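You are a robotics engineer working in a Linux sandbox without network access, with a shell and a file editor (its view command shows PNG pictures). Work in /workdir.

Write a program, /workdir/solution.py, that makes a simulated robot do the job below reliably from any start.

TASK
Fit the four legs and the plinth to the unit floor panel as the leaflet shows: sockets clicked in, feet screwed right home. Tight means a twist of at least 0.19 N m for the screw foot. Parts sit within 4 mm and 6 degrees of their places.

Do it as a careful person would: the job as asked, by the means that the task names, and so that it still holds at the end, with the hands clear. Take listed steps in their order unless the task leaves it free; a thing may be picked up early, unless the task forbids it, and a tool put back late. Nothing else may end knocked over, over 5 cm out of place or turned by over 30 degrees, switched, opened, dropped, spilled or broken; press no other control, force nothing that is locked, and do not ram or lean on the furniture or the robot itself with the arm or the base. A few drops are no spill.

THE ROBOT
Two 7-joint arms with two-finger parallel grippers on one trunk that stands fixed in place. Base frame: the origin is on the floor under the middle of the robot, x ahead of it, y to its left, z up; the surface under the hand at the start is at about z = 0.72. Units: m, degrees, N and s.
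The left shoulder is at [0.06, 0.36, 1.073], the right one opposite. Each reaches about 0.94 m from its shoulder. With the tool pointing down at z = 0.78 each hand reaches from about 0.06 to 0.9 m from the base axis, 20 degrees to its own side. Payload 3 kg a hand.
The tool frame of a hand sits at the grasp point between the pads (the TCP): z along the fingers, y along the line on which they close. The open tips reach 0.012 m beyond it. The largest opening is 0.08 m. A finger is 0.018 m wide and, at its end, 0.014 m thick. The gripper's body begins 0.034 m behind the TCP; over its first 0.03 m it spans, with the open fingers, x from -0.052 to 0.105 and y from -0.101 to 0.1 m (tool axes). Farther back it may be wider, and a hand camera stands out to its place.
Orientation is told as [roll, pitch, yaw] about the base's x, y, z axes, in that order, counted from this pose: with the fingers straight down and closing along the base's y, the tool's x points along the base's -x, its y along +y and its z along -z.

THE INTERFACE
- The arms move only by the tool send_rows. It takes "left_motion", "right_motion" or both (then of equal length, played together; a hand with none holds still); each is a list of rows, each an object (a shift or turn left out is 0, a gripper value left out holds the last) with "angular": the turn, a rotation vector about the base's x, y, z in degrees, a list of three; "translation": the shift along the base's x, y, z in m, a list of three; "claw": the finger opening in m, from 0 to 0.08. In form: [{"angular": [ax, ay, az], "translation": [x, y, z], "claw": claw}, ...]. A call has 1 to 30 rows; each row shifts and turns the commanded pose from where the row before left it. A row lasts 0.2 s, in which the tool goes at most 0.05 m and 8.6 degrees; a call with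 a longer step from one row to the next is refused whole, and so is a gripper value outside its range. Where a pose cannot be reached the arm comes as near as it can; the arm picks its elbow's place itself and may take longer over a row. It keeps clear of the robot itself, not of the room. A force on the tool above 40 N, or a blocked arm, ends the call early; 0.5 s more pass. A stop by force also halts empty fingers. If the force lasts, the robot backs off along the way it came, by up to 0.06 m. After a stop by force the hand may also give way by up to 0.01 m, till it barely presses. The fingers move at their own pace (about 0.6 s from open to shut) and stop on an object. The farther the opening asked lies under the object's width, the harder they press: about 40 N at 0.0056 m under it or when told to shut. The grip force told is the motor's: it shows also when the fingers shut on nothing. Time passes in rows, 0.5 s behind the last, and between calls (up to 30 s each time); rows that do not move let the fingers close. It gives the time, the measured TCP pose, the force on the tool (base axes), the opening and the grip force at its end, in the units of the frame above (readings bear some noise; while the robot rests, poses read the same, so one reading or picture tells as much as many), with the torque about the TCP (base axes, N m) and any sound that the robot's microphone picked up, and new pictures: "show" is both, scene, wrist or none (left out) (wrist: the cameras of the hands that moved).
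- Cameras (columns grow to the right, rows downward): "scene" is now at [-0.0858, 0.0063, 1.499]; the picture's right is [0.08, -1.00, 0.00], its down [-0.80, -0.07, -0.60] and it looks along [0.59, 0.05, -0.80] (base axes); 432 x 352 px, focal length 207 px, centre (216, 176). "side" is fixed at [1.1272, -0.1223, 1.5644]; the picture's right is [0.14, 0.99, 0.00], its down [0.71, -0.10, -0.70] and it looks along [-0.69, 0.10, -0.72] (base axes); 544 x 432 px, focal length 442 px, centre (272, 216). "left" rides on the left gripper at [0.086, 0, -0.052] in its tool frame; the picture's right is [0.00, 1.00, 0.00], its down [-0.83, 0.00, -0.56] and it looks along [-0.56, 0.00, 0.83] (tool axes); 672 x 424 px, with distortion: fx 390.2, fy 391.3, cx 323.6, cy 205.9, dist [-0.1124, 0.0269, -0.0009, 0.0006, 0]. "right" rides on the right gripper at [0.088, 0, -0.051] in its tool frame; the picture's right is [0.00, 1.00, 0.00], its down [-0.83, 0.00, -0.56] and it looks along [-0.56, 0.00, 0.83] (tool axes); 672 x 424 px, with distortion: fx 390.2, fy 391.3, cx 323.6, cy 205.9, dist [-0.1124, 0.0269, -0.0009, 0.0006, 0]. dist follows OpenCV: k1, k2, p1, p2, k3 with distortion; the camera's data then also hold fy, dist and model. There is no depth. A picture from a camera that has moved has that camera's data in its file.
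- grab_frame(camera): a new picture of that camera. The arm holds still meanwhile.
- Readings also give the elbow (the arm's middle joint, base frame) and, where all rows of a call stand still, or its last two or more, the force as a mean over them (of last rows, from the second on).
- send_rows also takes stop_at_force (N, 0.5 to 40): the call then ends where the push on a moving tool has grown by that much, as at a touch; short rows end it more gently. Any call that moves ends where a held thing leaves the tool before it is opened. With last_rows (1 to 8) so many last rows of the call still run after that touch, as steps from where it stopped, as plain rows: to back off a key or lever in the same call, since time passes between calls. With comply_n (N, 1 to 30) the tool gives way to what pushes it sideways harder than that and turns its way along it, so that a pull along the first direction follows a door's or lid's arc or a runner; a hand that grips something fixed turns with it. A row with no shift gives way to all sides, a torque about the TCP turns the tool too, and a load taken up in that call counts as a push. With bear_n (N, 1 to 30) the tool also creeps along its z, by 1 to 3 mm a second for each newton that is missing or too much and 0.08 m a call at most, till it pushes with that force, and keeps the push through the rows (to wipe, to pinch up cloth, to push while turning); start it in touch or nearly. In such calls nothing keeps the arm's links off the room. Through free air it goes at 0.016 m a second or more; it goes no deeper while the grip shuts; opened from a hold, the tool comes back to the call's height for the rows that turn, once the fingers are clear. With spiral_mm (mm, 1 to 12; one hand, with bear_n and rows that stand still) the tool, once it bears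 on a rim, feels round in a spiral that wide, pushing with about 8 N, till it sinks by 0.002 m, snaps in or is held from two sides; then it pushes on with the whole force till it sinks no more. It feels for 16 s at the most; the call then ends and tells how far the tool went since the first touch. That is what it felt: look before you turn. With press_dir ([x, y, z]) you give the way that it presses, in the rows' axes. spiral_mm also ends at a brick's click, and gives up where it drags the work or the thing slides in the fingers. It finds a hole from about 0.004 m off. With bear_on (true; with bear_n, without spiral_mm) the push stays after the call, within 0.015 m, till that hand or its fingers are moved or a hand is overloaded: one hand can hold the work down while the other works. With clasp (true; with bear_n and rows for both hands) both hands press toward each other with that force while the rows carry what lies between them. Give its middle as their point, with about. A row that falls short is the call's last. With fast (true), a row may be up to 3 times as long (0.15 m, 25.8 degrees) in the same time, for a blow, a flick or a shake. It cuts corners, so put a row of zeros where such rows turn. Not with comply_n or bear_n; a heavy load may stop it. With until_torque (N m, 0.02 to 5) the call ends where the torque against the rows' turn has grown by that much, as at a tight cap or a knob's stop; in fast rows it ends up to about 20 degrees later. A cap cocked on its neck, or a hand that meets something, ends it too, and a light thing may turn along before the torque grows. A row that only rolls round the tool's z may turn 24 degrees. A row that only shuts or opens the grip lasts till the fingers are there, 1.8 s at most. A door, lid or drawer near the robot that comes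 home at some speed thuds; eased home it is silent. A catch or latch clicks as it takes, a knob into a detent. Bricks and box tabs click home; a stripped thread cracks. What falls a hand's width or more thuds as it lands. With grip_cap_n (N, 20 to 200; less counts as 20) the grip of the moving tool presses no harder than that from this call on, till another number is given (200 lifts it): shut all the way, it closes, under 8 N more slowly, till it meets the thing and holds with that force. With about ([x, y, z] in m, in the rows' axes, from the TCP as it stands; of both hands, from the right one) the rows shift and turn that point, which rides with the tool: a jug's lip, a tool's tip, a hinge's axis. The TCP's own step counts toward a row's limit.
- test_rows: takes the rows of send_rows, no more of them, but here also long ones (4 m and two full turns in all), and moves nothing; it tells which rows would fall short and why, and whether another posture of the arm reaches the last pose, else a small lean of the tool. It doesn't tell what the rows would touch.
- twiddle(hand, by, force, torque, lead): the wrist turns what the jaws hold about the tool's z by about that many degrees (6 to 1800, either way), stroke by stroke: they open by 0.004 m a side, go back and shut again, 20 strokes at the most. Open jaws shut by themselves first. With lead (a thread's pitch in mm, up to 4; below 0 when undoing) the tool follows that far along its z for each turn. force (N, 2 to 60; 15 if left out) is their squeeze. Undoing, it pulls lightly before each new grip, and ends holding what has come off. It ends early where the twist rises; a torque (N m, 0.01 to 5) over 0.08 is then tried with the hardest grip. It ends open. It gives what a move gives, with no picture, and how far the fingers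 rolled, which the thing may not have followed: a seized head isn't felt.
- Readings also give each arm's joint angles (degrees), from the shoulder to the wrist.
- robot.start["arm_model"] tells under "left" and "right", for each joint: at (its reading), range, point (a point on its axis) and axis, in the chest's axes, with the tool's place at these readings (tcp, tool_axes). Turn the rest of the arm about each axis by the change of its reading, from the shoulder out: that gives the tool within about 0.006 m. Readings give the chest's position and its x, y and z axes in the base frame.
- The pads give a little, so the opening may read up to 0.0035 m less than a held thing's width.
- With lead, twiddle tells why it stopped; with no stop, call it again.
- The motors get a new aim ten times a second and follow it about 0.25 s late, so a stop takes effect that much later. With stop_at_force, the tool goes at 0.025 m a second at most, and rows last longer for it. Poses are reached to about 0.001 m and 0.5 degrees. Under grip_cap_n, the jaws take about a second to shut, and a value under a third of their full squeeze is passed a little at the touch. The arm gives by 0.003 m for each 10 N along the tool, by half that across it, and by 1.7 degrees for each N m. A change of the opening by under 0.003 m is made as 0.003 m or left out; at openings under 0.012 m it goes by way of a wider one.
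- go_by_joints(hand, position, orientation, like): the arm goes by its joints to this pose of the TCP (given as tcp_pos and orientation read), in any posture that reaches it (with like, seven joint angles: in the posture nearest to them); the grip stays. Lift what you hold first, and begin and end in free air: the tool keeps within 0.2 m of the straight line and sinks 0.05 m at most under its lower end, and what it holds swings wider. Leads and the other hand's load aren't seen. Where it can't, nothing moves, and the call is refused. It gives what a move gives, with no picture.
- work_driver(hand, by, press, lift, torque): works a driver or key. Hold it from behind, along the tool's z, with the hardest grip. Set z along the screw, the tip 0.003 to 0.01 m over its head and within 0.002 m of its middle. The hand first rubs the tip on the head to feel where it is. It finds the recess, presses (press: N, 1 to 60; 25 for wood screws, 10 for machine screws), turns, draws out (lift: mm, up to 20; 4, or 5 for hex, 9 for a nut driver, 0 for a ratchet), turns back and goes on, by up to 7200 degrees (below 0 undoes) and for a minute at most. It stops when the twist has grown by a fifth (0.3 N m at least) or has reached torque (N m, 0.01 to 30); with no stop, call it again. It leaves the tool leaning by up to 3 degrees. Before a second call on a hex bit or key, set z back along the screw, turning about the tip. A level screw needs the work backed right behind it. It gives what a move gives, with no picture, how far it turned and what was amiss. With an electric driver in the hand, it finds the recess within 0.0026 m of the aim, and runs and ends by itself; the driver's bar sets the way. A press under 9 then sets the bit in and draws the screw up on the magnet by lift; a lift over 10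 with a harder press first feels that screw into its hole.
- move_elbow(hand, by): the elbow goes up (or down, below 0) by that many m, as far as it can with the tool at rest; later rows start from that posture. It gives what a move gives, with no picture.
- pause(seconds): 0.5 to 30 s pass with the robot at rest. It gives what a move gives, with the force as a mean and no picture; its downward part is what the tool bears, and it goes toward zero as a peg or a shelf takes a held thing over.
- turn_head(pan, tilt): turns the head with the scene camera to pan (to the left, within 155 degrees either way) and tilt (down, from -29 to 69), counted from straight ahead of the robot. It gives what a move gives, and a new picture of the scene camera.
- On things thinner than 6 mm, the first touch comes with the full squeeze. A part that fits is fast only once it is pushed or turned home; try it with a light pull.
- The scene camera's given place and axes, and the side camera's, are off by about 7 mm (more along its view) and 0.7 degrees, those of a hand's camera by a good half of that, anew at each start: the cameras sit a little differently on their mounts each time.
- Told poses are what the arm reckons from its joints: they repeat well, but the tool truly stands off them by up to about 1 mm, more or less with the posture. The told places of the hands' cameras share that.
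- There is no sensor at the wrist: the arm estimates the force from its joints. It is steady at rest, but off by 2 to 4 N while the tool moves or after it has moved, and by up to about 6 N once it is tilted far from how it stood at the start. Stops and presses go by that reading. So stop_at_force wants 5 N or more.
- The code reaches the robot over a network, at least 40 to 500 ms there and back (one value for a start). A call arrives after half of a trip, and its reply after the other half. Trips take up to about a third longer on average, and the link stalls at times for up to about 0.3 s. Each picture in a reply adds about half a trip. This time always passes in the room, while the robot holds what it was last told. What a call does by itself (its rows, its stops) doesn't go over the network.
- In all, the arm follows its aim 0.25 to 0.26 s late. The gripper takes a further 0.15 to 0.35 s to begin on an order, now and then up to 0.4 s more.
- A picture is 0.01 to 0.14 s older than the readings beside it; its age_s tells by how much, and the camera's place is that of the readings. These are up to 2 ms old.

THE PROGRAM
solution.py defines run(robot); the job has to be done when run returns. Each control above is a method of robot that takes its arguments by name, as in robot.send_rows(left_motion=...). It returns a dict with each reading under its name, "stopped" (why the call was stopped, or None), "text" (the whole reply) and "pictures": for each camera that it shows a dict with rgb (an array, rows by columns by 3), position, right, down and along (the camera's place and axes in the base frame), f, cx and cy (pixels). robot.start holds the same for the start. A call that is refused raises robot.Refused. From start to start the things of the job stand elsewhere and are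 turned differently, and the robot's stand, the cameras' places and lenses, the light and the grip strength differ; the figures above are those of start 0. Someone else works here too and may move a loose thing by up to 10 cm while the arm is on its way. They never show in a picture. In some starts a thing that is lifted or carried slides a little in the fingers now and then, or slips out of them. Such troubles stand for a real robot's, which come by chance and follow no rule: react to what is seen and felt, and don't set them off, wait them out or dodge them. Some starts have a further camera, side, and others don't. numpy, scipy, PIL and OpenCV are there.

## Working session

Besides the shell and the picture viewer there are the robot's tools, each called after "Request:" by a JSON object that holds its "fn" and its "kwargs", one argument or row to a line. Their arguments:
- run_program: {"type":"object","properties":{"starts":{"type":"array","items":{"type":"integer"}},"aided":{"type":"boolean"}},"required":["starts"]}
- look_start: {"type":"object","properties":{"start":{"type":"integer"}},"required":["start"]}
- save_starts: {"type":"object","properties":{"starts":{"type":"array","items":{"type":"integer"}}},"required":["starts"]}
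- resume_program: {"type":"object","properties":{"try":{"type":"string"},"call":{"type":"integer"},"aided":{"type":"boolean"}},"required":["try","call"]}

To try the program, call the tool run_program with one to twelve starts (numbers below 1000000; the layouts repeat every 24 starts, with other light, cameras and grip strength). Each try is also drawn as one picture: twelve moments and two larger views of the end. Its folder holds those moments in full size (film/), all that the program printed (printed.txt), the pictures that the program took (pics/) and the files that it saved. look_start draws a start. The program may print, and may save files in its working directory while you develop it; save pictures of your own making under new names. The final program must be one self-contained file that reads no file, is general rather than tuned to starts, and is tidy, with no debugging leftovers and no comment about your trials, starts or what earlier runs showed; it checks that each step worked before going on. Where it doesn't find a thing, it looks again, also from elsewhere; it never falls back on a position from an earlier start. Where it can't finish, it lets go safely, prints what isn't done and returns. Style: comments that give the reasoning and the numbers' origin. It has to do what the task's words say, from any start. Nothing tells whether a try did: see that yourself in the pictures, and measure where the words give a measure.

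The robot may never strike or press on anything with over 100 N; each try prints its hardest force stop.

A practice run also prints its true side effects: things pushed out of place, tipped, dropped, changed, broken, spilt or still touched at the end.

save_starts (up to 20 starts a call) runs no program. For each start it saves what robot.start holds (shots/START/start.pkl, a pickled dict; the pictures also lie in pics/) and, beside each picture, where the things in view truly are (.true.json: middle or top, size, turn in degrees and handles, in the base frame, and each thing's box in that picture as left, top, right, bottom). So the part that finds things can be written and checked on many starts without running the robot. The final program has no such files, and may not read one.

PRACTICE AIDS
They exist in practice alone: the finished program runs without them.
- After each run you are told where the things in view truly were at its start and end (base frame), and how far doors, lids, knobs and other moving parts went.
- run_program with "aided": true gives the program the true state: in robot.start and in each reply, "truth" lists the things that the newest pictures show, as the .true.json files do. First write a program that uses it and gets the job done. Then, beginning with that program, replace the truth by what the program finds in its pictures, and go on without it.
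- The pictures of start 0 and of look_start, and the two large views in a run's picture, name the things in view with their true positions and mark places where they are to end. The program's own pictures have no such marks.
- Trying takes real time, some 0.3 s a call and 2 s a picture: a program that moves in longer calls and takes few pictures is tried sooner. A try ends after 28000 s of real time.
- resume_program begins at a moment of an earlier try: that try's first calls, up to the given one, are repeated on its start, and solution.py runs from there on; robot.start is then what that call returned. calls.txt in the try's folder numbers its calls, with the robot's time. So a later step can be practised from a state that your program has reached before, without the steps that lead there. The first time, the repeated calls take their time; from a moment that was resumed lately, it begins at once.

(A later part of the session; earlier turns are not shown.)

```bash
cd /workdir; ls; ls dev; wc -l dev/p[0-9]*.py; cat dev/cfg.json; cat dev/build.sh
```

```text
dev
pics
runs
shots
solution.py
start0
tmp
build.sh
cfg.json
exp2.py
exp3.py
exp4.py
exp5.py
explib.py
lib.py
mc.py
p0_head.py
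p1_solids.py
p2_view.py
p3_models.py
p4a_seeing.py
p4b_bench.py
p5_kin.py
p6_arm.py
p7_plan.py
p8a_lookout.py
p8b_fitter.py
p9_job.py
sub.py
tail_data.py
tail_dev.py
tail_x.py
  102 dev/p0_head.py
  191 dev/p1_solids.py
   60 dev/p2_view.py
  150 dev/p3_models.py
  289 dev/p4a_seeing.py
   89 dev/p4b_bench.py
   92 dev/p5_kin.py
  222 dev/p6_arm.py
  222 dev/p7_plan.py
   86 dev/p8a_lookout.py
  346 dev/p8b_fitter.py
  103 dev/p9_job.py
 1952 total
{"views":1,"limit":5400,"quiet":1}
#!/bin/bash
# build.sh [tail.py]: solution.py from the pieces (+ optional development tail)
cd /workdir; cat dev/p[0-9]*.py $1 > solution.py; python3 -c "import ast;ast.parse(open('solution.py').read())" && wc -l solution.py
```

```bash
cd /workdir; cat dev/p0_head.py dev/p1_solids.py dev/p2_view.py
```

```text
"""Fit four legs and a plinth to a unit floor panel, in the leaflet's order.

The leaflet's steps: sockets into the panel's hole pairs, tubes into the
sockets, clips over the two front tubes, feet into the tubes, plinth down onto
the clips.

Every part is a small solid model.  The hand cameras are first calibrated on
the panel's holes; then parts are found, and measured again once in the hand,
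by fitting their models to the pictures.  Grips are chosen by a search that
checks reach and clearance.  A part that lies the wrong way up, or out of reach
of the hand that has to fit it, is first set down on the panel and taken anew.
Each step is checked; after a setback the program looks again and retries.

Lengths are in metres (models are written in mm), angles in degrees, and poses
are 4 x 4 matrices.
"""
import collections
import contextlib
import functools
import itertools

import cv2
import numpy as np
from scipy import ndimage
from scipy.optimize import least_squares
from scipy.spatial import cKDTree
from scipy.spatial.transform import Rotation

MM = 0.001
HANDS = ("left", "right")
X, Y, Z = np.eye(3)


class Setback(Exception):
    """A step did not come out as planned; the caller may look again and retry."""


# ------------------------------------------------------------------ poses

def shift(x=0.0, y=0.0, z=0.0):
    pose = np.eye(4)
    pose[:3, 3] = x, y, z
    return pose


def turn(axis, degrees=1.0):
    """A turn about the origin; with degrees left out, axis is a rotation vector."""
    pose = np.eye(4)
    pose[:3, :3] = Rotation.from_rotvec(np.multiply(axis, degrees), degrees=True).as_matrix()
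    return pose


def inverse(pose):
    back = np.eye(4)
    back[:3, :3] = pose[:3, :3].T
    back[:3, 3] = -pose[:3, 3] @ pose[:3, :3]
    return back


def carry(pose, points):
    return np.asarray(points) @ pose[:3, :3].T + pose[:3, 3]


def at(point, pose):
    """The pose with its origin moved to the point."""
    moved = pose.copy()
    moved[:3, 3] = point
    return moved


def twist(poses, steps, centre):
    """Poses shifted by steps[:3] and turned by steps[3:] (radians) about centre, a point of their own frame."""
    moved = poses.copy()
    moved[..., :3, :3] = Rotation.from_rotvec(steps[..., 3:]).as_matrix() @ poses[..., :3, :3]
    moved[..., :3, 3] += steps[..., :3] + (poses[..., :3, :3] - moved[..., :3, :3]) @ centre
    return moved


def turn_between(a, b):
    """The rotation vector, in degrees, that takes pose a's axes to pose b's."""
    return Rotation.from_matrix(b[:3, :3] @ a[:3, :3].T).as_rotvec(degrees=True)


def gap(a, b):
    """How far two poses are apart: (metres, degrees)."""
    cosine = (np.sum(a[:3, :3] * b[:3, :3]) - 1) / 2
    return np.linalg.norm(a[:3, 3] - b[:3, 3]), np.degrees(np.arccos(np.clip(cosine, -1, 1)))


def unit(vectors):
    return vectors / np.maximum(np.linalg.norm(vectors, axis=-1, keepdims=True), 1e-12)


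def angle(a, b):
    return np.degrees(np.arccos(np.clip(unit(a) @ unit(b), -1, 1)))


def tool_axes(roll=0.0, pitch=0.0, yaw=0.0):
    """The tool's axes for the robot's roll, pitch and yaw (all 0: fingers down)."""
    return turn(Z, yaw) @ turn(Y, pitch) @ turn(X, roll) @ np.diag([-1.0, 1.0, -1.0, 1.0])


# ----------------------------------------------------------------- solids

class Solid:
    """A convex solid through a stack of matching outlines, which are given in mm."""

    def __init__(self, *outlines):
        self.rings = np.array(outlines) * MM
        self.corners = np.vstack(self.rings)
        lower, upper = self.rings[:-1], self.rings[1:]
        sides = np.cross(np.roll(lower, -1, 1) - lower, upper - lower)
        ends = [np.broadcast_to(np.cross(ring[1] - ring[0], ring[2] - ring[0]), (1, *ring.shape))
                for ring in self.rings[[0, -1]]]
        # Row k holds the normals of the faces under outline k; the first and last rows are the ends.
        faces = unit(np.concatenate([ends[0], sides, ends[1]]))
        on_face = np.concatenate([self.rings[:1], self.rings])
        self.faces = faces * np.sign(np.sum(faces * (on_face - self.corners.mean(0)), -1, keepdims=True))
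        distinct = slice(len(lower[0]) - 1, 1 - len(lower[0]))
        self.normals = np.vstack(self.faces)[distinct]
        self.offsets = np.sum(self.normals * np.vstack(on_face)[distinct], 1)

    def distance(self, points):
        """A lower bound of each point's distance from the solid; negative inside."""
        return (points @ self.normals.T - self.offsets).max(-1)

    def hides(self, points, eye):
        """Whether the solid stands between each point and the eye."""
        height = points @ self.normals.T - self.offsets
        rate = (eye - points) @ self.normals.T
        crossing = -height / np.where(np.abs(rate) < 1e-12, 1e-12, rate)
        enters = np.where(rate < 0, crossing, 0).max(1)
        leaves = np.where(rate >= 0, crossing, 1).min(1)
        return (leaves - enters) * np.linalg.norm(eye - points, axis=1) > 0.3 * MM

    def edges(self):
        """Each edge as (start, end, one face's normal, the other's)."""
        for k, ring in enumerate(self.rings):
            for i, corner in enumerate(ring):
                yield ring[i - 1], corner, self.faces[k, i - 1], self.faces[k + 1, i - 1]
                if k:
                    yield self.rings[k - 1, i], corner, self.faces[k, i - 1], self.faces[k, i]


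def box(x0, x1, y0, y1, z0, z1, chamfer=0.0):
    """A box; a chamfer is cut along the edges of its top and bottom."""
    layers = [(z0, chamfer), (z0 + chamfer, 0), (z1 - chamfer, 0), (z1, chamfer)] if chamfer else [(z0, 0), (z1, 0)]
    return Solid(*([(x0 + c, y0 + c, z), (x1 - c, y0 + c, z), (x1 - c, y1 - c, z), (x0 + c, y1 - c, z)]
                   for z, c in layers))


def circle(radius, z, x=0.0, y=0.0, sides=24):
    around = np.arange(sides) * 2 * np.pi / sides
    return np.c_[x + radius * np.cos(around), y + radius * np.sin(around), np.full(sides, z)]


def turned(profile, x=0.0, y=0.0, sides=24):
    """A round solid from rows of (radius, z)."""
    return Solid(*(circle(radius, z, x, y, sides) for radius, z in profile))


def cylinder(radius, z0, z1, **options):
    return turned([(radius, z0), (radius, z1)], **options)


def collar(outer, inner, z0, z1):
    """A square ring as four walls; outer and inner are half widths."""
    return [box(-outer, outer, inner, outer, z0, z1), box(-outer, outer, -outer, -inner, z0, z1),
            box(inner, outer, -outer, outer, z0, z1), box(-outer, -inner, -outer, outer, z0, z1)]


def plate(outline, axis, low, high):
    """An outline, drawn in the two other axes, drawn out along the given one."""
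    return Solid(np.insert(np.array(outline, float), axis, low, 1),
                 np.insert(np.array(outline, float), axis, high, 1))


class Shape:
    """A union of solids, with points along its edges for fitting to pictures.

    bores are (radius, z, x, y) of round holes that open upward: only their rims are modelled.
    """

    def __init__(self, solids, bores=(), spacing=2.5 * MM):
        self.solids = solids
        self.corners = np.vstack([solid.corners for solid in solids])
        self.low, self.high = self.corners.min(0), self.corners.max(0)
        self.centre = (self.low + self.high) / 2
        self.radius = np.linalg.norm(self.corners - self.centre, axis=1).max()
        rows = []
        for start, end, one, other in itertools.chain(*(solid.edges() for solid in solids)):
            count = max(1, round(np.linalg.norm(end - start) / spacing))
            rows += [(start + (end - start) * (k + 0.5) / count, unit(end - start), one, other)
                     for k in range(count)]
        rows = np.array(rows)
        rows = rows[self._on_true_edge(rows)]
        # The facets that stand for a round face (under 40 degrees) show only as its outline.
        sharp = np.sum(rows[:, 2] * rows[:, 3], 1) < np.cos(np.radians(40))
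        rims = [(point * MM, np.cross(Z, unit(point - (x, y, z))), Z, Z)
                for radius, z, x, y in bores for point in circle(radius, z, x, y)]
        rows = np.concatenate([rows, np.reshape(rims, (-1, 4, 3))])
        self.points, self.tangents, self.one, self.other = rows.transpose(1, 0, 2)
        self.sharp = np.r_[sharp, np.ones(len(rims), bool)]

    def _on_true_edge(self, rows):
        """Drops seams between solids: around those, half or all of a small circle is filled."""
        around = np.radians(np.arange(3.75, 360, 7.5))[:, None, None]
        probes = rows[:, 0] + 0.2 * MM * (np.cos(around) * rows[:, 2]
                                          + np.sin(around) * np.cross(rows[:, 1], rows[:, 2]))
        filled = (self.distance(probes) < 0).mean(0)
        return (filled != 0.5) & (filled < 1)

    def distance(self, points):
        return np.min([solid.distance(points) for solid in self.solids], 0)

    def hides(self, points, eye):
        hidden = np.zeros(len(points), bool)
        for solid in self.solids:
            hidden |= solid.hides(points, eye)
        return hidden

    def facing(self, eye):
        """Of each edge point, how many of its two faces are turned toward the eye."""
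        sight = eye - self.points
        return (np.sum(sight * self.one, 1) > 0).astype(int) + (np.sum(sight * self.other, 1) > 0)

    def filling(self):
        """Points spread through the shape, a millimetre or more under its skin."""
        points = np.random.default_rng(0).uniform(self.low, self.high, (3000, 3))
        return points[self.distance(points) < -MM][:120]

    def outlines(self):
        """For each of the DIRECTIONS, 48 points spread along the silhouette, and the way outward there."""
        points, outward = [], []
        for direction in DIRECTIONS:
            eye = self.centre + 8 * self.radius * direction
            rim = np.flatnonzero(self.facing(eye) == 1)
            across = np.cross(self.tangents[rim], direction)
            across *= np.sign(np.sum(across * (self.one + self.other)[rim], 1))[:, None]
            beside = self.points[rim] + 0.7 * MM * unit(across)
            length = np.cumsum(np.linalg.norm(across, axis=1) * ~self.hides(2 * beside - eye, eye))
            chosen = np.searchsorted(length, (np.arange(48) + 0.5) / 48 * length[-1])
            points.append(self.points[rim[chosen]])
            outward.append(unit(across[chosen]))
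        return np.array(points), np.array(outward)


def spiral_directions(count):
    """Directions spread evenly over the sphere, each a golden angle on from the last."""
    z = np.linspace(-1, 1, 2 * count + 1)[1::2]
    around = np.arange(count) * np.pi * (3 - np.sqrt(5))
    return np.c_[np.sqrt(1 - z * z) * np.cos(around), np.sqrt(1 - z * z) * np.sin(around), z]


DIRECTIONS = spiral_directions(300)
AMPLE = 30 * MM     # gaps wider than this need not be measured


class Body:
    """A shape at a pose."""

    def __init__(self, shape, pose):
        self.shape, self.pose = shape, pose

    @property
    def centre(self):
        return carry(self.pose, self.shape.centre)

    def distance(self, points, limit=AMPLE):
        """A lower bound of the nearest point's distance, up to the limit."""
        local = carry(inverse(self.pose), points)
        near = local[np.all((local > self.shape.low - limit) & (local < self.shape.high + limit), 1)]
        return min(limit, self.shape.distance(near).min()) if len(near) else limit

    def clearance(self, other):
        """The gap to another body: from this one's edges to its faces, and from its corners to this one's."""
        if np.linalg.norm(self.centre - other.centre) > self.shape.radius + other.shape.radius + AMPLE:
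            return AMPLE
        return min(other.distance(carry(self.pose, self.shape.points)),
                   self.distance(carry(other.pose, other.shape.corners)))

    def hides(self, points, eye):
        hidden = np.zeros(len(points), bool)
        aside = np.linalg.norm(np.cross(unit(points - eye), self.centre - eye), axis=1)
        near = aside < self.shape.radius
        if near.any():
            back = inverse(self.pose)
            hidden[near] = self.shape.hides(carry(back, points[near]), carry(back, eye))
        return hidden


# --------------------------------------------------------------- pictures

class View:
    """One picture with its camera.  mount is the calibrated correction of the told pose."""

    def __init__(self, picture, mount=np.eye(4)):
        self.rgb = np.ascontiguousarray(picture["rgb"])
        self.height, self.width = self.rgb.shape[:2]
        self.focal = np.array([picture["f"], picture.get("fy", picture["f"])])
        self.middle = np.array([picture["cx"], picture["cy"]])
        self.lens = np.array(picture.get("dist", np.zeros(5)), float)
        self.told = shift(*picture["position"])
        axes = np.transpose([picture["right"], picture["down"], picture["along"]])
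        self.told[:3, :3] = Rotation.from_matrix(axes).as_matrix()
        self.pose = self.told @ mount
        self.colours = self.rgb.astype(np.float32)
        self.fingers = None     # of a hand's camera: the fingers in front of it
        self.likenesses = {}

    @property
    def eye(self):
        return self.pose[:3, 3]

    def project(self, points, pose=None):
        """Pixels of points in the base frame; points off to the side land off the picture."""
        pose = self.pose if pose is None else pose
        local = (points - pose[:3, 3]) @ pose[:3, :3]
        flat = np.clip(local[..., :2] / np.maximum(local[..., 2:], 1e-3), -1.6, 1.6)
        x, y = flat[..., 0], flat[..., 1]
        k1, k2, p1, p2, k3 = self.lens
        r2 = x * x + y * y
        gain = 1 + r2 * (k1 + r2 * (k2 + r2 * k3))
        bent = np.stack([x * gain + 2 * p1 * x * y + p2 * (r2 + 2 * x * x),
                         y * gain + 2 * p2 * x * y + p1 * (r2 + 2 * y * y)], -1)
        return bent * self.focal + self.middle

    def on_plane(self, pixels, z):
        """Where the pixels' rays meet the level plane at height z."""
        bent = (np.reshape(pixels, (-1, 1, 2)) - self.middle) / self.focal
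        flat = cv2.undistortPoints(bent, np.eye(3), self.lens).reshape(-1, 2)
        rays = np.c_[flat, np.ones(len(flat))] @ self.pose[:3, :3].T
        return self.eye + rays * ((z - self.eye[2]) / rays[:, 2])[:, None]

    def shows(self, pixels, border=2):
        return np.all((pixels >= border) & (pixels <= (self.width - 1 - border, self.height - 1 - border)), -1)

    def draw(self, body):
        """The body's silhouette as a mask."""
        mask = np.zeros((self.height, self.width), np.uint8)
        for solid in body.shape.solids:
            pixels = np.round(self.project(carry(body.pose, solid.corners)) * 16).astype(np.int32)
            cv2.fillConvexPoly(mask, cv2.convexHull(pixels), 1, shift=4)
        return mask


def sample(image, pixels):
    """The image's values at sub-pixel places, given as an array of rows by columns by 2."""
    return cv2.remap(image, pixels.astype(np.float32), None, cv2.INTER_LINEAR, borderMode=cv2.BORDER_REPLICATE)
```

```bash
cd /workdir; cat dev/p3_models.py dev/p4a_seeing.py
```

```text
# ----------------------------------------------------------------- models
# All figures are mm, measured on the parts themselves.  A part's frame has z
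# up as it is fitted, and its origin under its middle.  The bench frame is the
# panel's: origin in the middle of its top, the front (blue) edge toward -y.

def socket_shape():
    solids = [box(-37.7, 37.7, -28, 28, 12, 17, 2)] + collar(19.85, 14.5, 17, 41.3)
    for side in (-1, 1):
        solids.append(cylinder(4.4, 0.5, 12, x=26 * side, sides=12))
        solids.append(plate([(19.85 * side, 17), (26.7 * side, 17), (19.85 * side, 31)], 0, -1.5, 1.5))
    return Shape(solids)


def plinth_shape():
    """The board, with a slotted channel on its +y face for each clip's tab."""
    solids = [box(-148, 148, -8, 8, 0, 138)]
    for x in (-82, 82):
        solids.append(box(x - 17.2, x + 17.2, 8, 11.2, 29, 52))
        for side in (-1, 1):
            solids.append(box(x + 13.8 * side, x + 17.2 * side, 8, 19, 29, 52))
            solids.append(box(x + 5.9 * side, x + 17.2 * side, 16.2, 19, 29, 52))
    return Shape(solids, spacing=4 * MM)


SHAPES = {
    "socket": socket_shape(),
    "tube": Shape([box(-13.8, 13.8, -13.8, 13.8, 0, 45), cylinder(13.5, 45, 112)], [(10.6, 112, 0, 0)]),
    "clip": Shape(collar(18.8, 14.55, 0, 20) + [box(18.8, 34.8, -4, 4, 1.2, 18.8),
                                                box(34.8, 37.7, -12.1, 12.1, 1.7, 18.3)]),
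    "foot": Shape([turned([(7.6, 0), (9.6, 2), (9.6, 28.2)]), cylinder(16.5, 28.2, 40),
                   turned([(27.8, 40), (27.8, 49), (26.8, 50)], sides=32)]),
    "plinth": plinth_shape(),
    # The leaflet leans on a stand; the origin is the middle of its lower edge.
    "leaflet": Shape([plate([(0, 0), (193, 0), (145, 265), (140, 265)], 1, -210, 210)], spacing=8 * MM),
}
# Turns of a part about its own frame after which it looks and fits the same.
SYMMETRIES = {
    "socket": [turn(Z, a) for a in (0, 180)],
    "tube": [turn(Z, a) for a in range(0, 360, 90)],
    "clip": [np.eye(4), shift(z=20 * MM) @ turn(X, 180)],
    "foot": [turn(Z, a) for a in range(0, 360, 30)],
    "plinth": [np.eye(4)],
}
COUNTS = {"socket": 4, "tube": 4, "clip": 2, "foot": 4, "plinth": 1}

# The legs, far ones first so that the arms never reach over finished work; the front pair leads.
LEGS = [shift(x * MM, y * MM) for y in (-155, 185) for x in (82, -82)]
HOLES = np.vstack([carry(leg, [(-26 * MM, 0, 0), (26 * MM, 0, 0)]) for leg in LEGS])
# Where the parts belong.  A socket's flange lies on the panel, a tube stands on the flange,
# a clip lies on the socket's collar, a foot's hub on the tube, and the plinth on the panel.
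PLACES = {
    "socket": [leg @ shift(z=-12 * MM) for leg in LEGS],
    "tube": [leg @ shift(z=5 * MM) for leg in LEGS],
    "clip": [leg @ shift(z=30 * MM) @ turn(Z, -90) for leg in LEGS[:2]],
    "foot": [leg @ shift(z=89 * MM) for leg in LEGS],
    "plinth": [shift(y=-205.2 * MM)],
}
# How far above its place a part stands once it is let in: on its pegs' barbs, or at the start of its thread.
STANDS = {"socket": 6 * MM, "tube": 0.0, "clip": 0.0, "foot": 9 * MM, "plinth": 0.0}
# The slots of the racks beside the panel: the first places to look.
SLOTS = {
    "socket": [shift(x * MM, y * MM, -16 * MM) for x in (-95, 15) for y in (295, 390)],
    "tube": [shift(x * MM, -285 * MM, -18 * MM) for x in (-90, -15, 60, 135)],
    "clip": [],
    "foot": [shift(x * MM, -362 * MM, -16 * MM) for x in (-115, -33, 49, 131)],
    "plinth": [shift(15 * MM, -444.5 * MM, -18 * MM)],
}
PANEL_TOP = 0.753   # the table's 0.72 m, the jig's board and the panel; the calibration refines it
TABLE = -33 * MM    # the table top in the bench frame


def jig_shape():
    """The table, the board with its three racks, the panel, and the stops of panel and plinth."""
    solids = [box(-215, 900, -800, 512, -70, -33), box(-165, 175, -470, 450, -33, -18),
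              box(-132, 132, -230, 230, -18, 0), box(-140, 60, 260, 425, -18, -4),
              box(-113, 158, -308, -262, -18, -6), box(-137, 155, -382, -342, -18, 12)]
    for sx, sy in itertools.product((-1, 1), repeat=2):
        solids += [box(132 * sx, 145 * sx, 186 * sy, 227 * sy, -18, -9),
                   box(100 * sx, 132 * sx, 230 * sy, 243 * sy, -18, -9),
                   box(15 + 110 * sx, 15 + 133 * sx, -444 + 9 * sy, -444 + 23 * sy, -18, 2)]
    return Shape(solids, spacing=0.1)


JIG = jig_shape()
PANEL = Shape([box(-132, 132, -230, 230, -18, 0)], [(5, 0, x, y) for x, y, _ in HOLES / MM], spacing=8 * MM)
# Until they are seen: wherever the leaflet may stand, and the tallest parts at either end of the board.
UNSEEN = Shape([plate([(190, -33), (450, -33), (450, 235), (330, 235)], 1, -330, 330),
                box(-190, 190, -480, -245, -33, 122), box(-190, 190, 245, 510, -33, 35)], spacing=0.1)


@functools.cache
def finger_shape(opening):
    """Both fingers in the tool frame, this many mm apart: the pad, and the shank that bends outward."""
    solids = []
    for side in (-1, 1):
        for outline in ([(0, -8), (14, -8), (14, 12), (0, 12)], [(5, -8), (14, -8), (26, -25), (12, -25)],
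                        [(8, -25), (27, -25), (27, -35), (8, -35)]):
            solids.append(plate([(side * (opening / 2 + y), z) for y, z in outline], 0, -9, 9))
    return Shape(solids, spacing=5 * MM)


def fingers(pose, opening):
    return Body(finger_shape(round(opening / MM)), pose)


# The rest of the hand in the tool frame: body, counterweight, camera, its stalk, and the last link
# with its bulge.
HAND = Shape([box(-19, 19, -102, 102, -107, -34), box(-52, -19, -17, 17, -78, -40),
              plate([(98, -45), (76, -59), (88, -79), (110, -63)], 1, -14, 14),
              plate([(19, -96), (84, -64), (88, -74), (19, -106)], 1, -7, 7),
              cylinder(48, -280, -100, sides=12), box(-36, 36, -92, 92, -175, -108)], spacing=8 * MM)
FOREARM_RADIUS = 0.06


class Part(Body):
    def __init__(self, kind, pose):
        super().__init__(SHAPES[kind], pose)
        self.kind = kind
        self.place = None       # once it is fitted: where, in the bench frame
        self.doubts = 0         # how often a close look has failed to make it out


class Scene:
    """What the program knows of the bench."""

    def __init__(self):
        self.bench = None
        self.fixtures = []
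        self.parts = []
        self.arms = []
        self.last_seen = {}     # for each kind, the pose from which a part last went missing
        self.clicked = False    # whether the part in work has been heard to snap in

    def forget(self, part):
        self.parts.remove(part)
        self.last_seen[part.kind] = part.pose

    def bodies(self, but=()):
        return [body for body in self.fixtures + self.parts if body not in but]

    def loose(self, kind=None):
        return [part for part in self.parts if part.place is None and kind in (None, part.kind)]

    def fitted(self, place):
        return next((part for part in self.parts if part.place is place), None)

    def missing(self, kind):
        return COUNTS[kind] - sum(part.kind == kind for part in self.parts)


# ---------------------------------------------------------- finding parts

# What each material looks like, as (none, full, full, none) bounds on three measures: brightness against
# the picture's light surfaces, warmth (log of red over blue) and greenness.  Wood is about (0.7, 0.3, 0.05),
# the table (0.6, 0.05, 0.15), the floor (0.45, 0.05, 0) and the panel (1, 0, 0).
ANY = (-9, -8, 8, 9)
BLACK = ((-9, -8, 0.22, 0.52), (-9, -8, 0.5, 0.8), (-9, -8, 0.07, 0.14))
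LOOKS = {
    "socket": BLACK,
    "tube": BLACK,
    "clip": (ANY, (0.55, 1.0, 8, 9), (-0.6, -0.35, 8, 9)),
    "foot": ((0.12, 0.35, 0.8, 1.0), (-0.5, -0.3, 0.0, 0.25), (-0.15, -0.08, 0.04, 0.11)),
    "plinth": ((0.1, 0.25, 8, 9), (-0.5, -0.3, 0.15, 0.3), (-0.15, -0.08, 0.04, 0.11)),
    "leaflet": ((0.3, 0.6, 8, 9), (-0.5, -0.3, 0.15, 0.3), (-0.15, -0.08, 0.05, 0.12)),
}


def likeness(view, kind):
    """How much each pixel looks like the kind of thing, from 0 to 1; NaN behind the hand's own fingers."""
    if kind not in view.likenesses:
        behind = view.draw(view.fingers)
        shanks = view.colours[(cv2.erode(behind, np.ones((13, 13))) > 0) & (view.colours.max(2) < 250)]
        shanks = shanks[shanks.sum(1) >= np.median(shanks.sum(1))]
        # The fingers are neutral grey, so they show the camera's colour cast.
        colours = cv2.GaussianBlur(view.colours, (0, 0), 1) / np.median(unit(shanks), 0)
        colours /= np.percentile(colours[..., 1], 90)
        red, green, blue = np.log(colours + 0.06).transpose(2, 0, 1)
        measures = colours.mean(2), red - blue, green - (red + blue) / 2
        like = np.prod([np.interp(measure, bounds, (0, 1, 1, 0)) for measure, bounds in zip(measures, LOOKS[kind])], 0)
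        like[cv2.dilate(behind, np.ones((7, 7))) > 0] = np.nan
        like[[0, -1]] = like[:, [0, -1]] = np.nan
        view.likenesses[kind] = like.astype(np.float32)
    return view.likenesses[kind]


def contrast(part, poses, views, reach):
    """For each pose, how much more like the part the pictures are just inside its outline than just outside."""
    points, outward = part.shape.outlines
    total = np.zeros(len(poses))
    for view in views:
        eyes = np.einsum("nij,ni->nj", poses[:, :3, :3], view.eye - poses[:, :3, 3]) - part.shape.centre
        nearest = np.argmax(eyes @ DIRECTIONS.T, 1)
        # The step inward stays within the thinnest walls, which are 4 mm.
        probes = np.hstack([points[nearest] - min(reach, 3 * MM) * outward[nearest],
                            points[nearest] + reach * outward[nearest]])
        pixels = view.project(probes @ poses[:, :3, :3].transpose(0, 2, 1) + poses[:, None, :3, 3])
        inside, outside = np.hsplit(sample(likeness(view, part.kind), pixels), 2)
        total += np.nan_to_num(inside - outside).mean(1)
    return total / len(views)


def climb(part, poses, views, freedom, frame, keep):
    """Improves the most promising poses by ever smaller random steps; returns them, best first."""
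    random = np.random.default_rng(0)
    axes = np.kron(np.eye(2), frame[:3, :3])
    for scale in np.geomspace(1, 0.12, 9):
        reach = max(1.5 * MM, scale * max(freedom[:3]))
        steps = (random.normal(size=(len(poses), 14, 6)) * scale * in_radians(freedom)) @ axes.T
        steps[:, 0] = 0
        tried = twist(np.repeat(poses, 14, 0), steps.reshape(-1, 6), part.shape.centre)
        scores = contrast(part, tried, views, reach).reshape(-1, 14)
        order = np.argsort(-scores.max(1))[:max(keep, int(len(poses) * 0.65))]
        poses = tried.reshape(-1, 14, 4, 4)[order, scores[order].argmax(1)]
    return poses[:keep]


def in_radians(freedom):
    return np.r_[freedom[:3], np.radians(freedom[3:])]


def visible_edges(body, view, blockers):
    """The numbers of the body's edge points that the picture shows."""
    shape, eye = body.shape, carry(inverse(body.pose), view.eye)
    facing = shape.facing(eye)
    shown = np.flatnonzero((facing == 1) | (facing == 2) & shape.sharp)
    shown = shown[view.shows(view.project(carry(body.pose, shape.points[shown])), 8)]
    shown = shown[~shape.hides(shape.points[shown] + 0.3 * MM * unit(eye - shape.points[shown]), eye)]
    for blocker in [view.fingers, *blockers]:
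        shown = shown[~blocker.hides(carry(body.pose, shape.points[shown]), view.eye)]
    return shown


def edge_offsets(view, pixels, normals, reach):
    """How many pixels along each normal the picture's nearest clear edge lies, and how clear it is (0 to 1)."""
    steps = np.arange(-reach - 1, reach + 1.01, 0.5)
    line = pixels[:, None] + steps[:, None] * normals[:, None]
    along = normals[:, None, ::-1] * (1.5, -1.5)
    profile = sum(sample(view.colours, line + side * along) for side in (-1, 0, 1)) / 3
    slope = np.linalg.norm(profile[:, 2:] - profile[:, :-2], axis=2)
    rows, steps = np.arange(len(pixels)), steps[1:-1]
    peaks = (slope[:, 1:-1] >= slope[:, :-2]) & (slope[:, 1:-1] >= slope[:, 2:])
    # Black on black shows faintly, so an edge is judged against the brightness round it.
    clearness = np.tanh(slope[:, 1:-1] / (8 + 0.1 * profile[:, 2:-2].mean(2))) ** 2 * peaks
    best = np.argmax(clearness * np.exp(-(steps[1:-1] / reach) ** 2), 1)
    before, top, after = (slope[rows, best + k] for k in range(3))
    between = 0.25 * (before - after) / np.minimum(before - 2 * top + after, -1e-6)
    return steps[best + 1] + np.clip(between, -0.25, 0.25), clearness[rows, best]


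def refine(body, views, blockers, freedom, frame=np.eye(4), reaches=(4, 3, 2, 2)):
    """Draws the body's edges onto those in the pictures.  Returns the share of its edges that are borne out.

    freedom is how far it may be expected to move: three shifts and three turns along the frame's axes.
    """
    axes = np.kron(np.eye(2), frame[:3, :3]) * in_radians(freedom)
    shown = [(view, visible_edges(body, view, blockers)) for view in views]
    shown = [(view, numbers) for view, numbers in shown if len(numbers)]
    if sum(len(numbers) for _, numbers in shown) < 12:
        return 0.0
    moved = np.zeros(6)
    for reach in reaches:
        rows = []
        for view, numbers in shown:
            points = carry(body.pose, body.shape.points[numbers])
            pixels = view.project(points)
            rates = np.stack([view.project(points + 0.1 * MM * axis) - pixels for axis in np.eye(3)], 1) / (0.1 * MM)
            tangents = np.einsum("ni,nij->nj", body.shape.tangents[numbers] @ body.pose[:3, :3].T, rates)
            normals = unit(tangents)[:, ::-1] * (-1, 1)
            pull = np.einsum("nij,nj->ni", rates, normals)
            rows.append(np.c_[np.c_[pull, np.cross(points - body.centre, pull)] @ axes,
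                              np.transpose(edge_offsets(view, pixels, normals, reach))])
        slopes, offsets, clearness = np.split(np.vstack(rows), (6, 7), 1)
        step = np.zeros(6)
        for _ in range(5):
            # Neighbouring edge points err alike, so each counts as a third of a measurement to one pixel.
            weighted = slopes * clearness / 3 / (1 + ((offsets - slopes @ step[:, None]) / (reach / 3)) ** 2)
            step = np.linalg.solve(weighted.T @ slopes + np.eye(6), weighted.T @ offsets[:, 0] - moved)
        moved += step
        body.pose = twist(body.pose, axes @ step, body.shape.centre)
    return float(np.mean(clearness * np.exp(-((offsets - slopes @ step[:, None]) / 1.2) ** 2)))


def filling(part, views, blockers):
    """How much the pictures look like the part where they should show it."""
    values = []
    for view in views:
        points = carry(part.pose, part.shape.filling)
        for blocker in blockers:
            points = points[~blocker.hides(points, view.eye)]
        if len(points):
            values.extend(sample(likeness(view, part.kind), view.project(points)[None])[0])
    return float(np.nanmean(values)) if np.isfinite(values).sum() > 10 else np.nan


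def showing(views, point):
    """The pictures that have the point in plain view."""
    return [view for view in views
            if view.shows(view.project(point), 25) and not view.fingers.hides(point[None], view.eye)[0]]


def in_sight(part, views, blockers):
    """The pictures in which over a third of the part ought to show."""
    points = carry(part.pose, part.shape.filling)
    return [view for view in showing(views, part.centre)
            if np.any([blocker.hides(points, view.eye) for blocker in blockers], 0).mean() < 2 / 3]


LOOSE = (5 * MM, 5 * MM, 5 * MM, 12, 12, 12)
SNUG = (2 * MM, 2 * MM, 2 * MM, 3, 3, 3)
CONVINCING = 0.33   # a right fit bears out over half of its edges and is filled; a chance one comes to about 0.2


def quality(part, views, blockers, freedom=SNUG, frame=np.eye(4)):
    """Refines the part's pose, and rates the fit from 0 to 1."""
    return refine(part, views, blockers, freedom, frame) * np.nan_to_num(filling(part, views, blockers))


def best_fit(part, poses, views, blockers, freedom=LOOSE, frame=np.eye(4), keep=3):
    """Moves the part to the best fit near any of the poses, and returns the fit's quality."""
    fits = []
    for pose in climb(part, np.array(poses), views, freedom, frame, keep):
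        part.pose = pose
        fits.append((quality(part, views, blockers, freedom, frame), part.pose))
    rating, part.pose = max(fits, key=lambda fit: fit[0])
    return rating


def search(kind, middle, views, blockers):
    """The best fit of a part that lies any way up about the point, as (quality, part)."""
    fits, random = [], np.random.default_rng(0)
    for _ in range(5):
        part, poses = Part(kind, np.eye(4)), np.tile(np.eye(4), (2500, 1, 1))
        poses[:, :3, :3] = Rotation.random(len(poses), random).as_matrix()
        poses[:, :3, 3] = random.normal(middle, 7 * MM * bool(fits)) - poses[:, :3, :3] @ part.shape.filling.mean(0)
        promising = np.argsort(-contrast(part, poses, views, 6 * MM))[:60]
        rating = best_fit(part, poses[promising], views, blockers, keep=6)
        fits.append((polish(part, views, blockers) if rating > CONVINCING / 2 else rating, part))
        # A middling fit may be a false minimum, so the search starts afresh a little to the side.
        if not CONVINCING / 2 < max(rating for rating, _ in fits) < 0.6:
            break
    return max(fits, key=lambda fit: fit[0])


def polish(part, views, blockers):
    """Gets a fit out of a false minimum, such as a tube slid along itself, by starting again all round it."""
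    offers = [part.pose @ shift(z=step * MM) for step in (0, -16, -8, 8, 16)]
    offers += [part.pose @ turn(Z, degrees) for degrees in (45, 90, 180, 270)]
    offers += [twist(part.pose, np.r_[0, 0, 0, radians * axis], part.shape.centre)
               for radians in (-0.2, 0.2, np.pi) for axis in part.pose[:3, :3].T]
    fits = []
    for part.pose in offers:
        fits.append((quality(part, views, blockers, LOOSE), part.pose))
    part.pose = max(fits, key=lambda fit: fit[0])[1]
    return quality(part, views, blockers)


def unexplained(kind, views, scene):
    """Middles of the lumps of space that look like the kind in all pictures and are no known thing; largest first."""
    cell = 6 * MM
    grid = np.stack(np.mgrid[-0.21:0.42:cell, -0.62:0.51:cell, TABLE + 4 * MM:0.11:cell], -1)
    points = carry(scene.bench, grid.reshape(-1, 3)).astype(np.float32)
    seen, total = np.zeros((2, len(points)))
    for view in views:
        like = likeness(view, kind).copy()
        for part in scene.parts:
            like[cv2.dilate(view.draw(part), np.ones((5, 5))) > 0] = np.nan
        values = sample(like, view.project(points).reshape(len(grid), -1, 2)).ravel()
        seen += np.isfinite(values)
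        total += np.nan_to_num(values)
    solid = np.flatnonzero((seen >= 2) & (total > 0.7 * seen))
    for body in scene.bodies():
        solid = solid[body.shape.distance(carry(inverse(body.pose), points[solid])) > 2 * MM]
    # Space that few pictures vouch for may be a chance line-up of different things.
    points, weights = points[solid], (total[solid] - 1) ** 2
    while len(points) >= 15:
        tree = cKDTree(points)
        some = points[::max(1, len(points) // 2000)]
        middle = some[np.argmax([weights[near].sum() for near in tree.query_ball_point(some, 15 * MM)])]
        for _ in range(4):
            near = tree.query_ball_point(middle, SHAPES[kind].radius)
            middle = np.average(points[near], 0, weights[near])
        yield middle
        points, weights = np.delete(points, near, 0), np.delete(weights, near)


def has_room(part, scene):
    """Whether a part can lie where it seems to.

    The models of racks and tubes lack their holes, and up to a sixth of a part may stand in those.
    """
    points = carry(part.pose, part.shape.filling)
    sunk = np.any([body.shape.distance(carry(inverse(body.pose), points)) < -2 * MM * (body in scene.fixtures)
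                   for body in scene.bodies()], 0)
    others = [other for other in scene.parts if (part.kind, other.kind) != ("foot", "tube")]
    return sunk.mean() < 0.25 and all(part.clearance(other) > -4 * MM for other in others)


def take_stock(scene, views):
    """Brings the scene's loose parts up to date with new pictures."""
    def accept(rating, part):
        if rating > CONVINCING and has_room(part, scene):
            scene.parts.append(part)

    for part in scene.loose():
        witnesses = in_sight(part, views, scene.bodies([part]))
        if len(witnesses) >= 2:
            scene.forget(part)
            rating = quality(part, witnesses, scene.bodies())
            if part.kind != "plinth" and CONVINCING < rating and (part.doubts or rating < 0.5):
                rival = search(part.kind, carry(part.pose, part.shape.filling.mean(0)), witnesses, scene.bodies())
                if rival[0] > rating:
                    rating, part.pose = rival[0], rival[1].pose
            accept(rating, part)
    for kind in ("plinth", "tube", "socket", "foot", "clip"):
        # A part that went missing while it was being fitted may well have landed in its place.
        places = [shift(z=STANDS[kind]) @ place for place in PLACES[kind]
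                  if kind in scene.last_seen and not scene.fitted(place)]
        for part in (Part(kind, scene.bench @ spot) for spot in SLOTS[kind] + places):
            if scene.missing(kind) and len(showing(views, part.centre)) >= 2:
                accept(quality(part, showing(views, part.centre), scene.bodies()), part)
    if scene.missing("plinth"):
        accept(*find_upright(scene, "plinth", views, scene.last_seen.get("plinth", scene.bench @ SLOTS["plinth"][0])))
    for kind in ("clip", "socket", "tube", "foot"):
        for middle in itertools.islice(unexplained(kind, views, scene), 8 if scene.missing(kind) else 0):
            if len(showing(views, middle)) >= 2:
                accept(*search(kind, middle, showing(views, middle), scene.bodies()))
            if not scene.missing(kind):
                break


def find_upright(scene, kind, views, middle):
    """The best fit, as (quality, thing), of a big thing that stands within 0.1 m and 25 degrees of a pose."""
    thing = Part(kind, middle)
    steps = np.random.default_rng(0).uniform(-1, 1, (1500, 6)) * in_radians((0.1, 0.1, 0, 0, 0, 25))
    poses = twist(np.tile(middle, (len(steps), 1, 1)), steps, thing.shape.centre)
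    promising = np.argsort(-contrast(thing, poses, views, 15 * MM))[:20]
    return best_fit(thing, poses[promising], views, scene.bodies(), (15 * MM, 15 * MM, 5 * MM, 0, 0, 4)), thing
```

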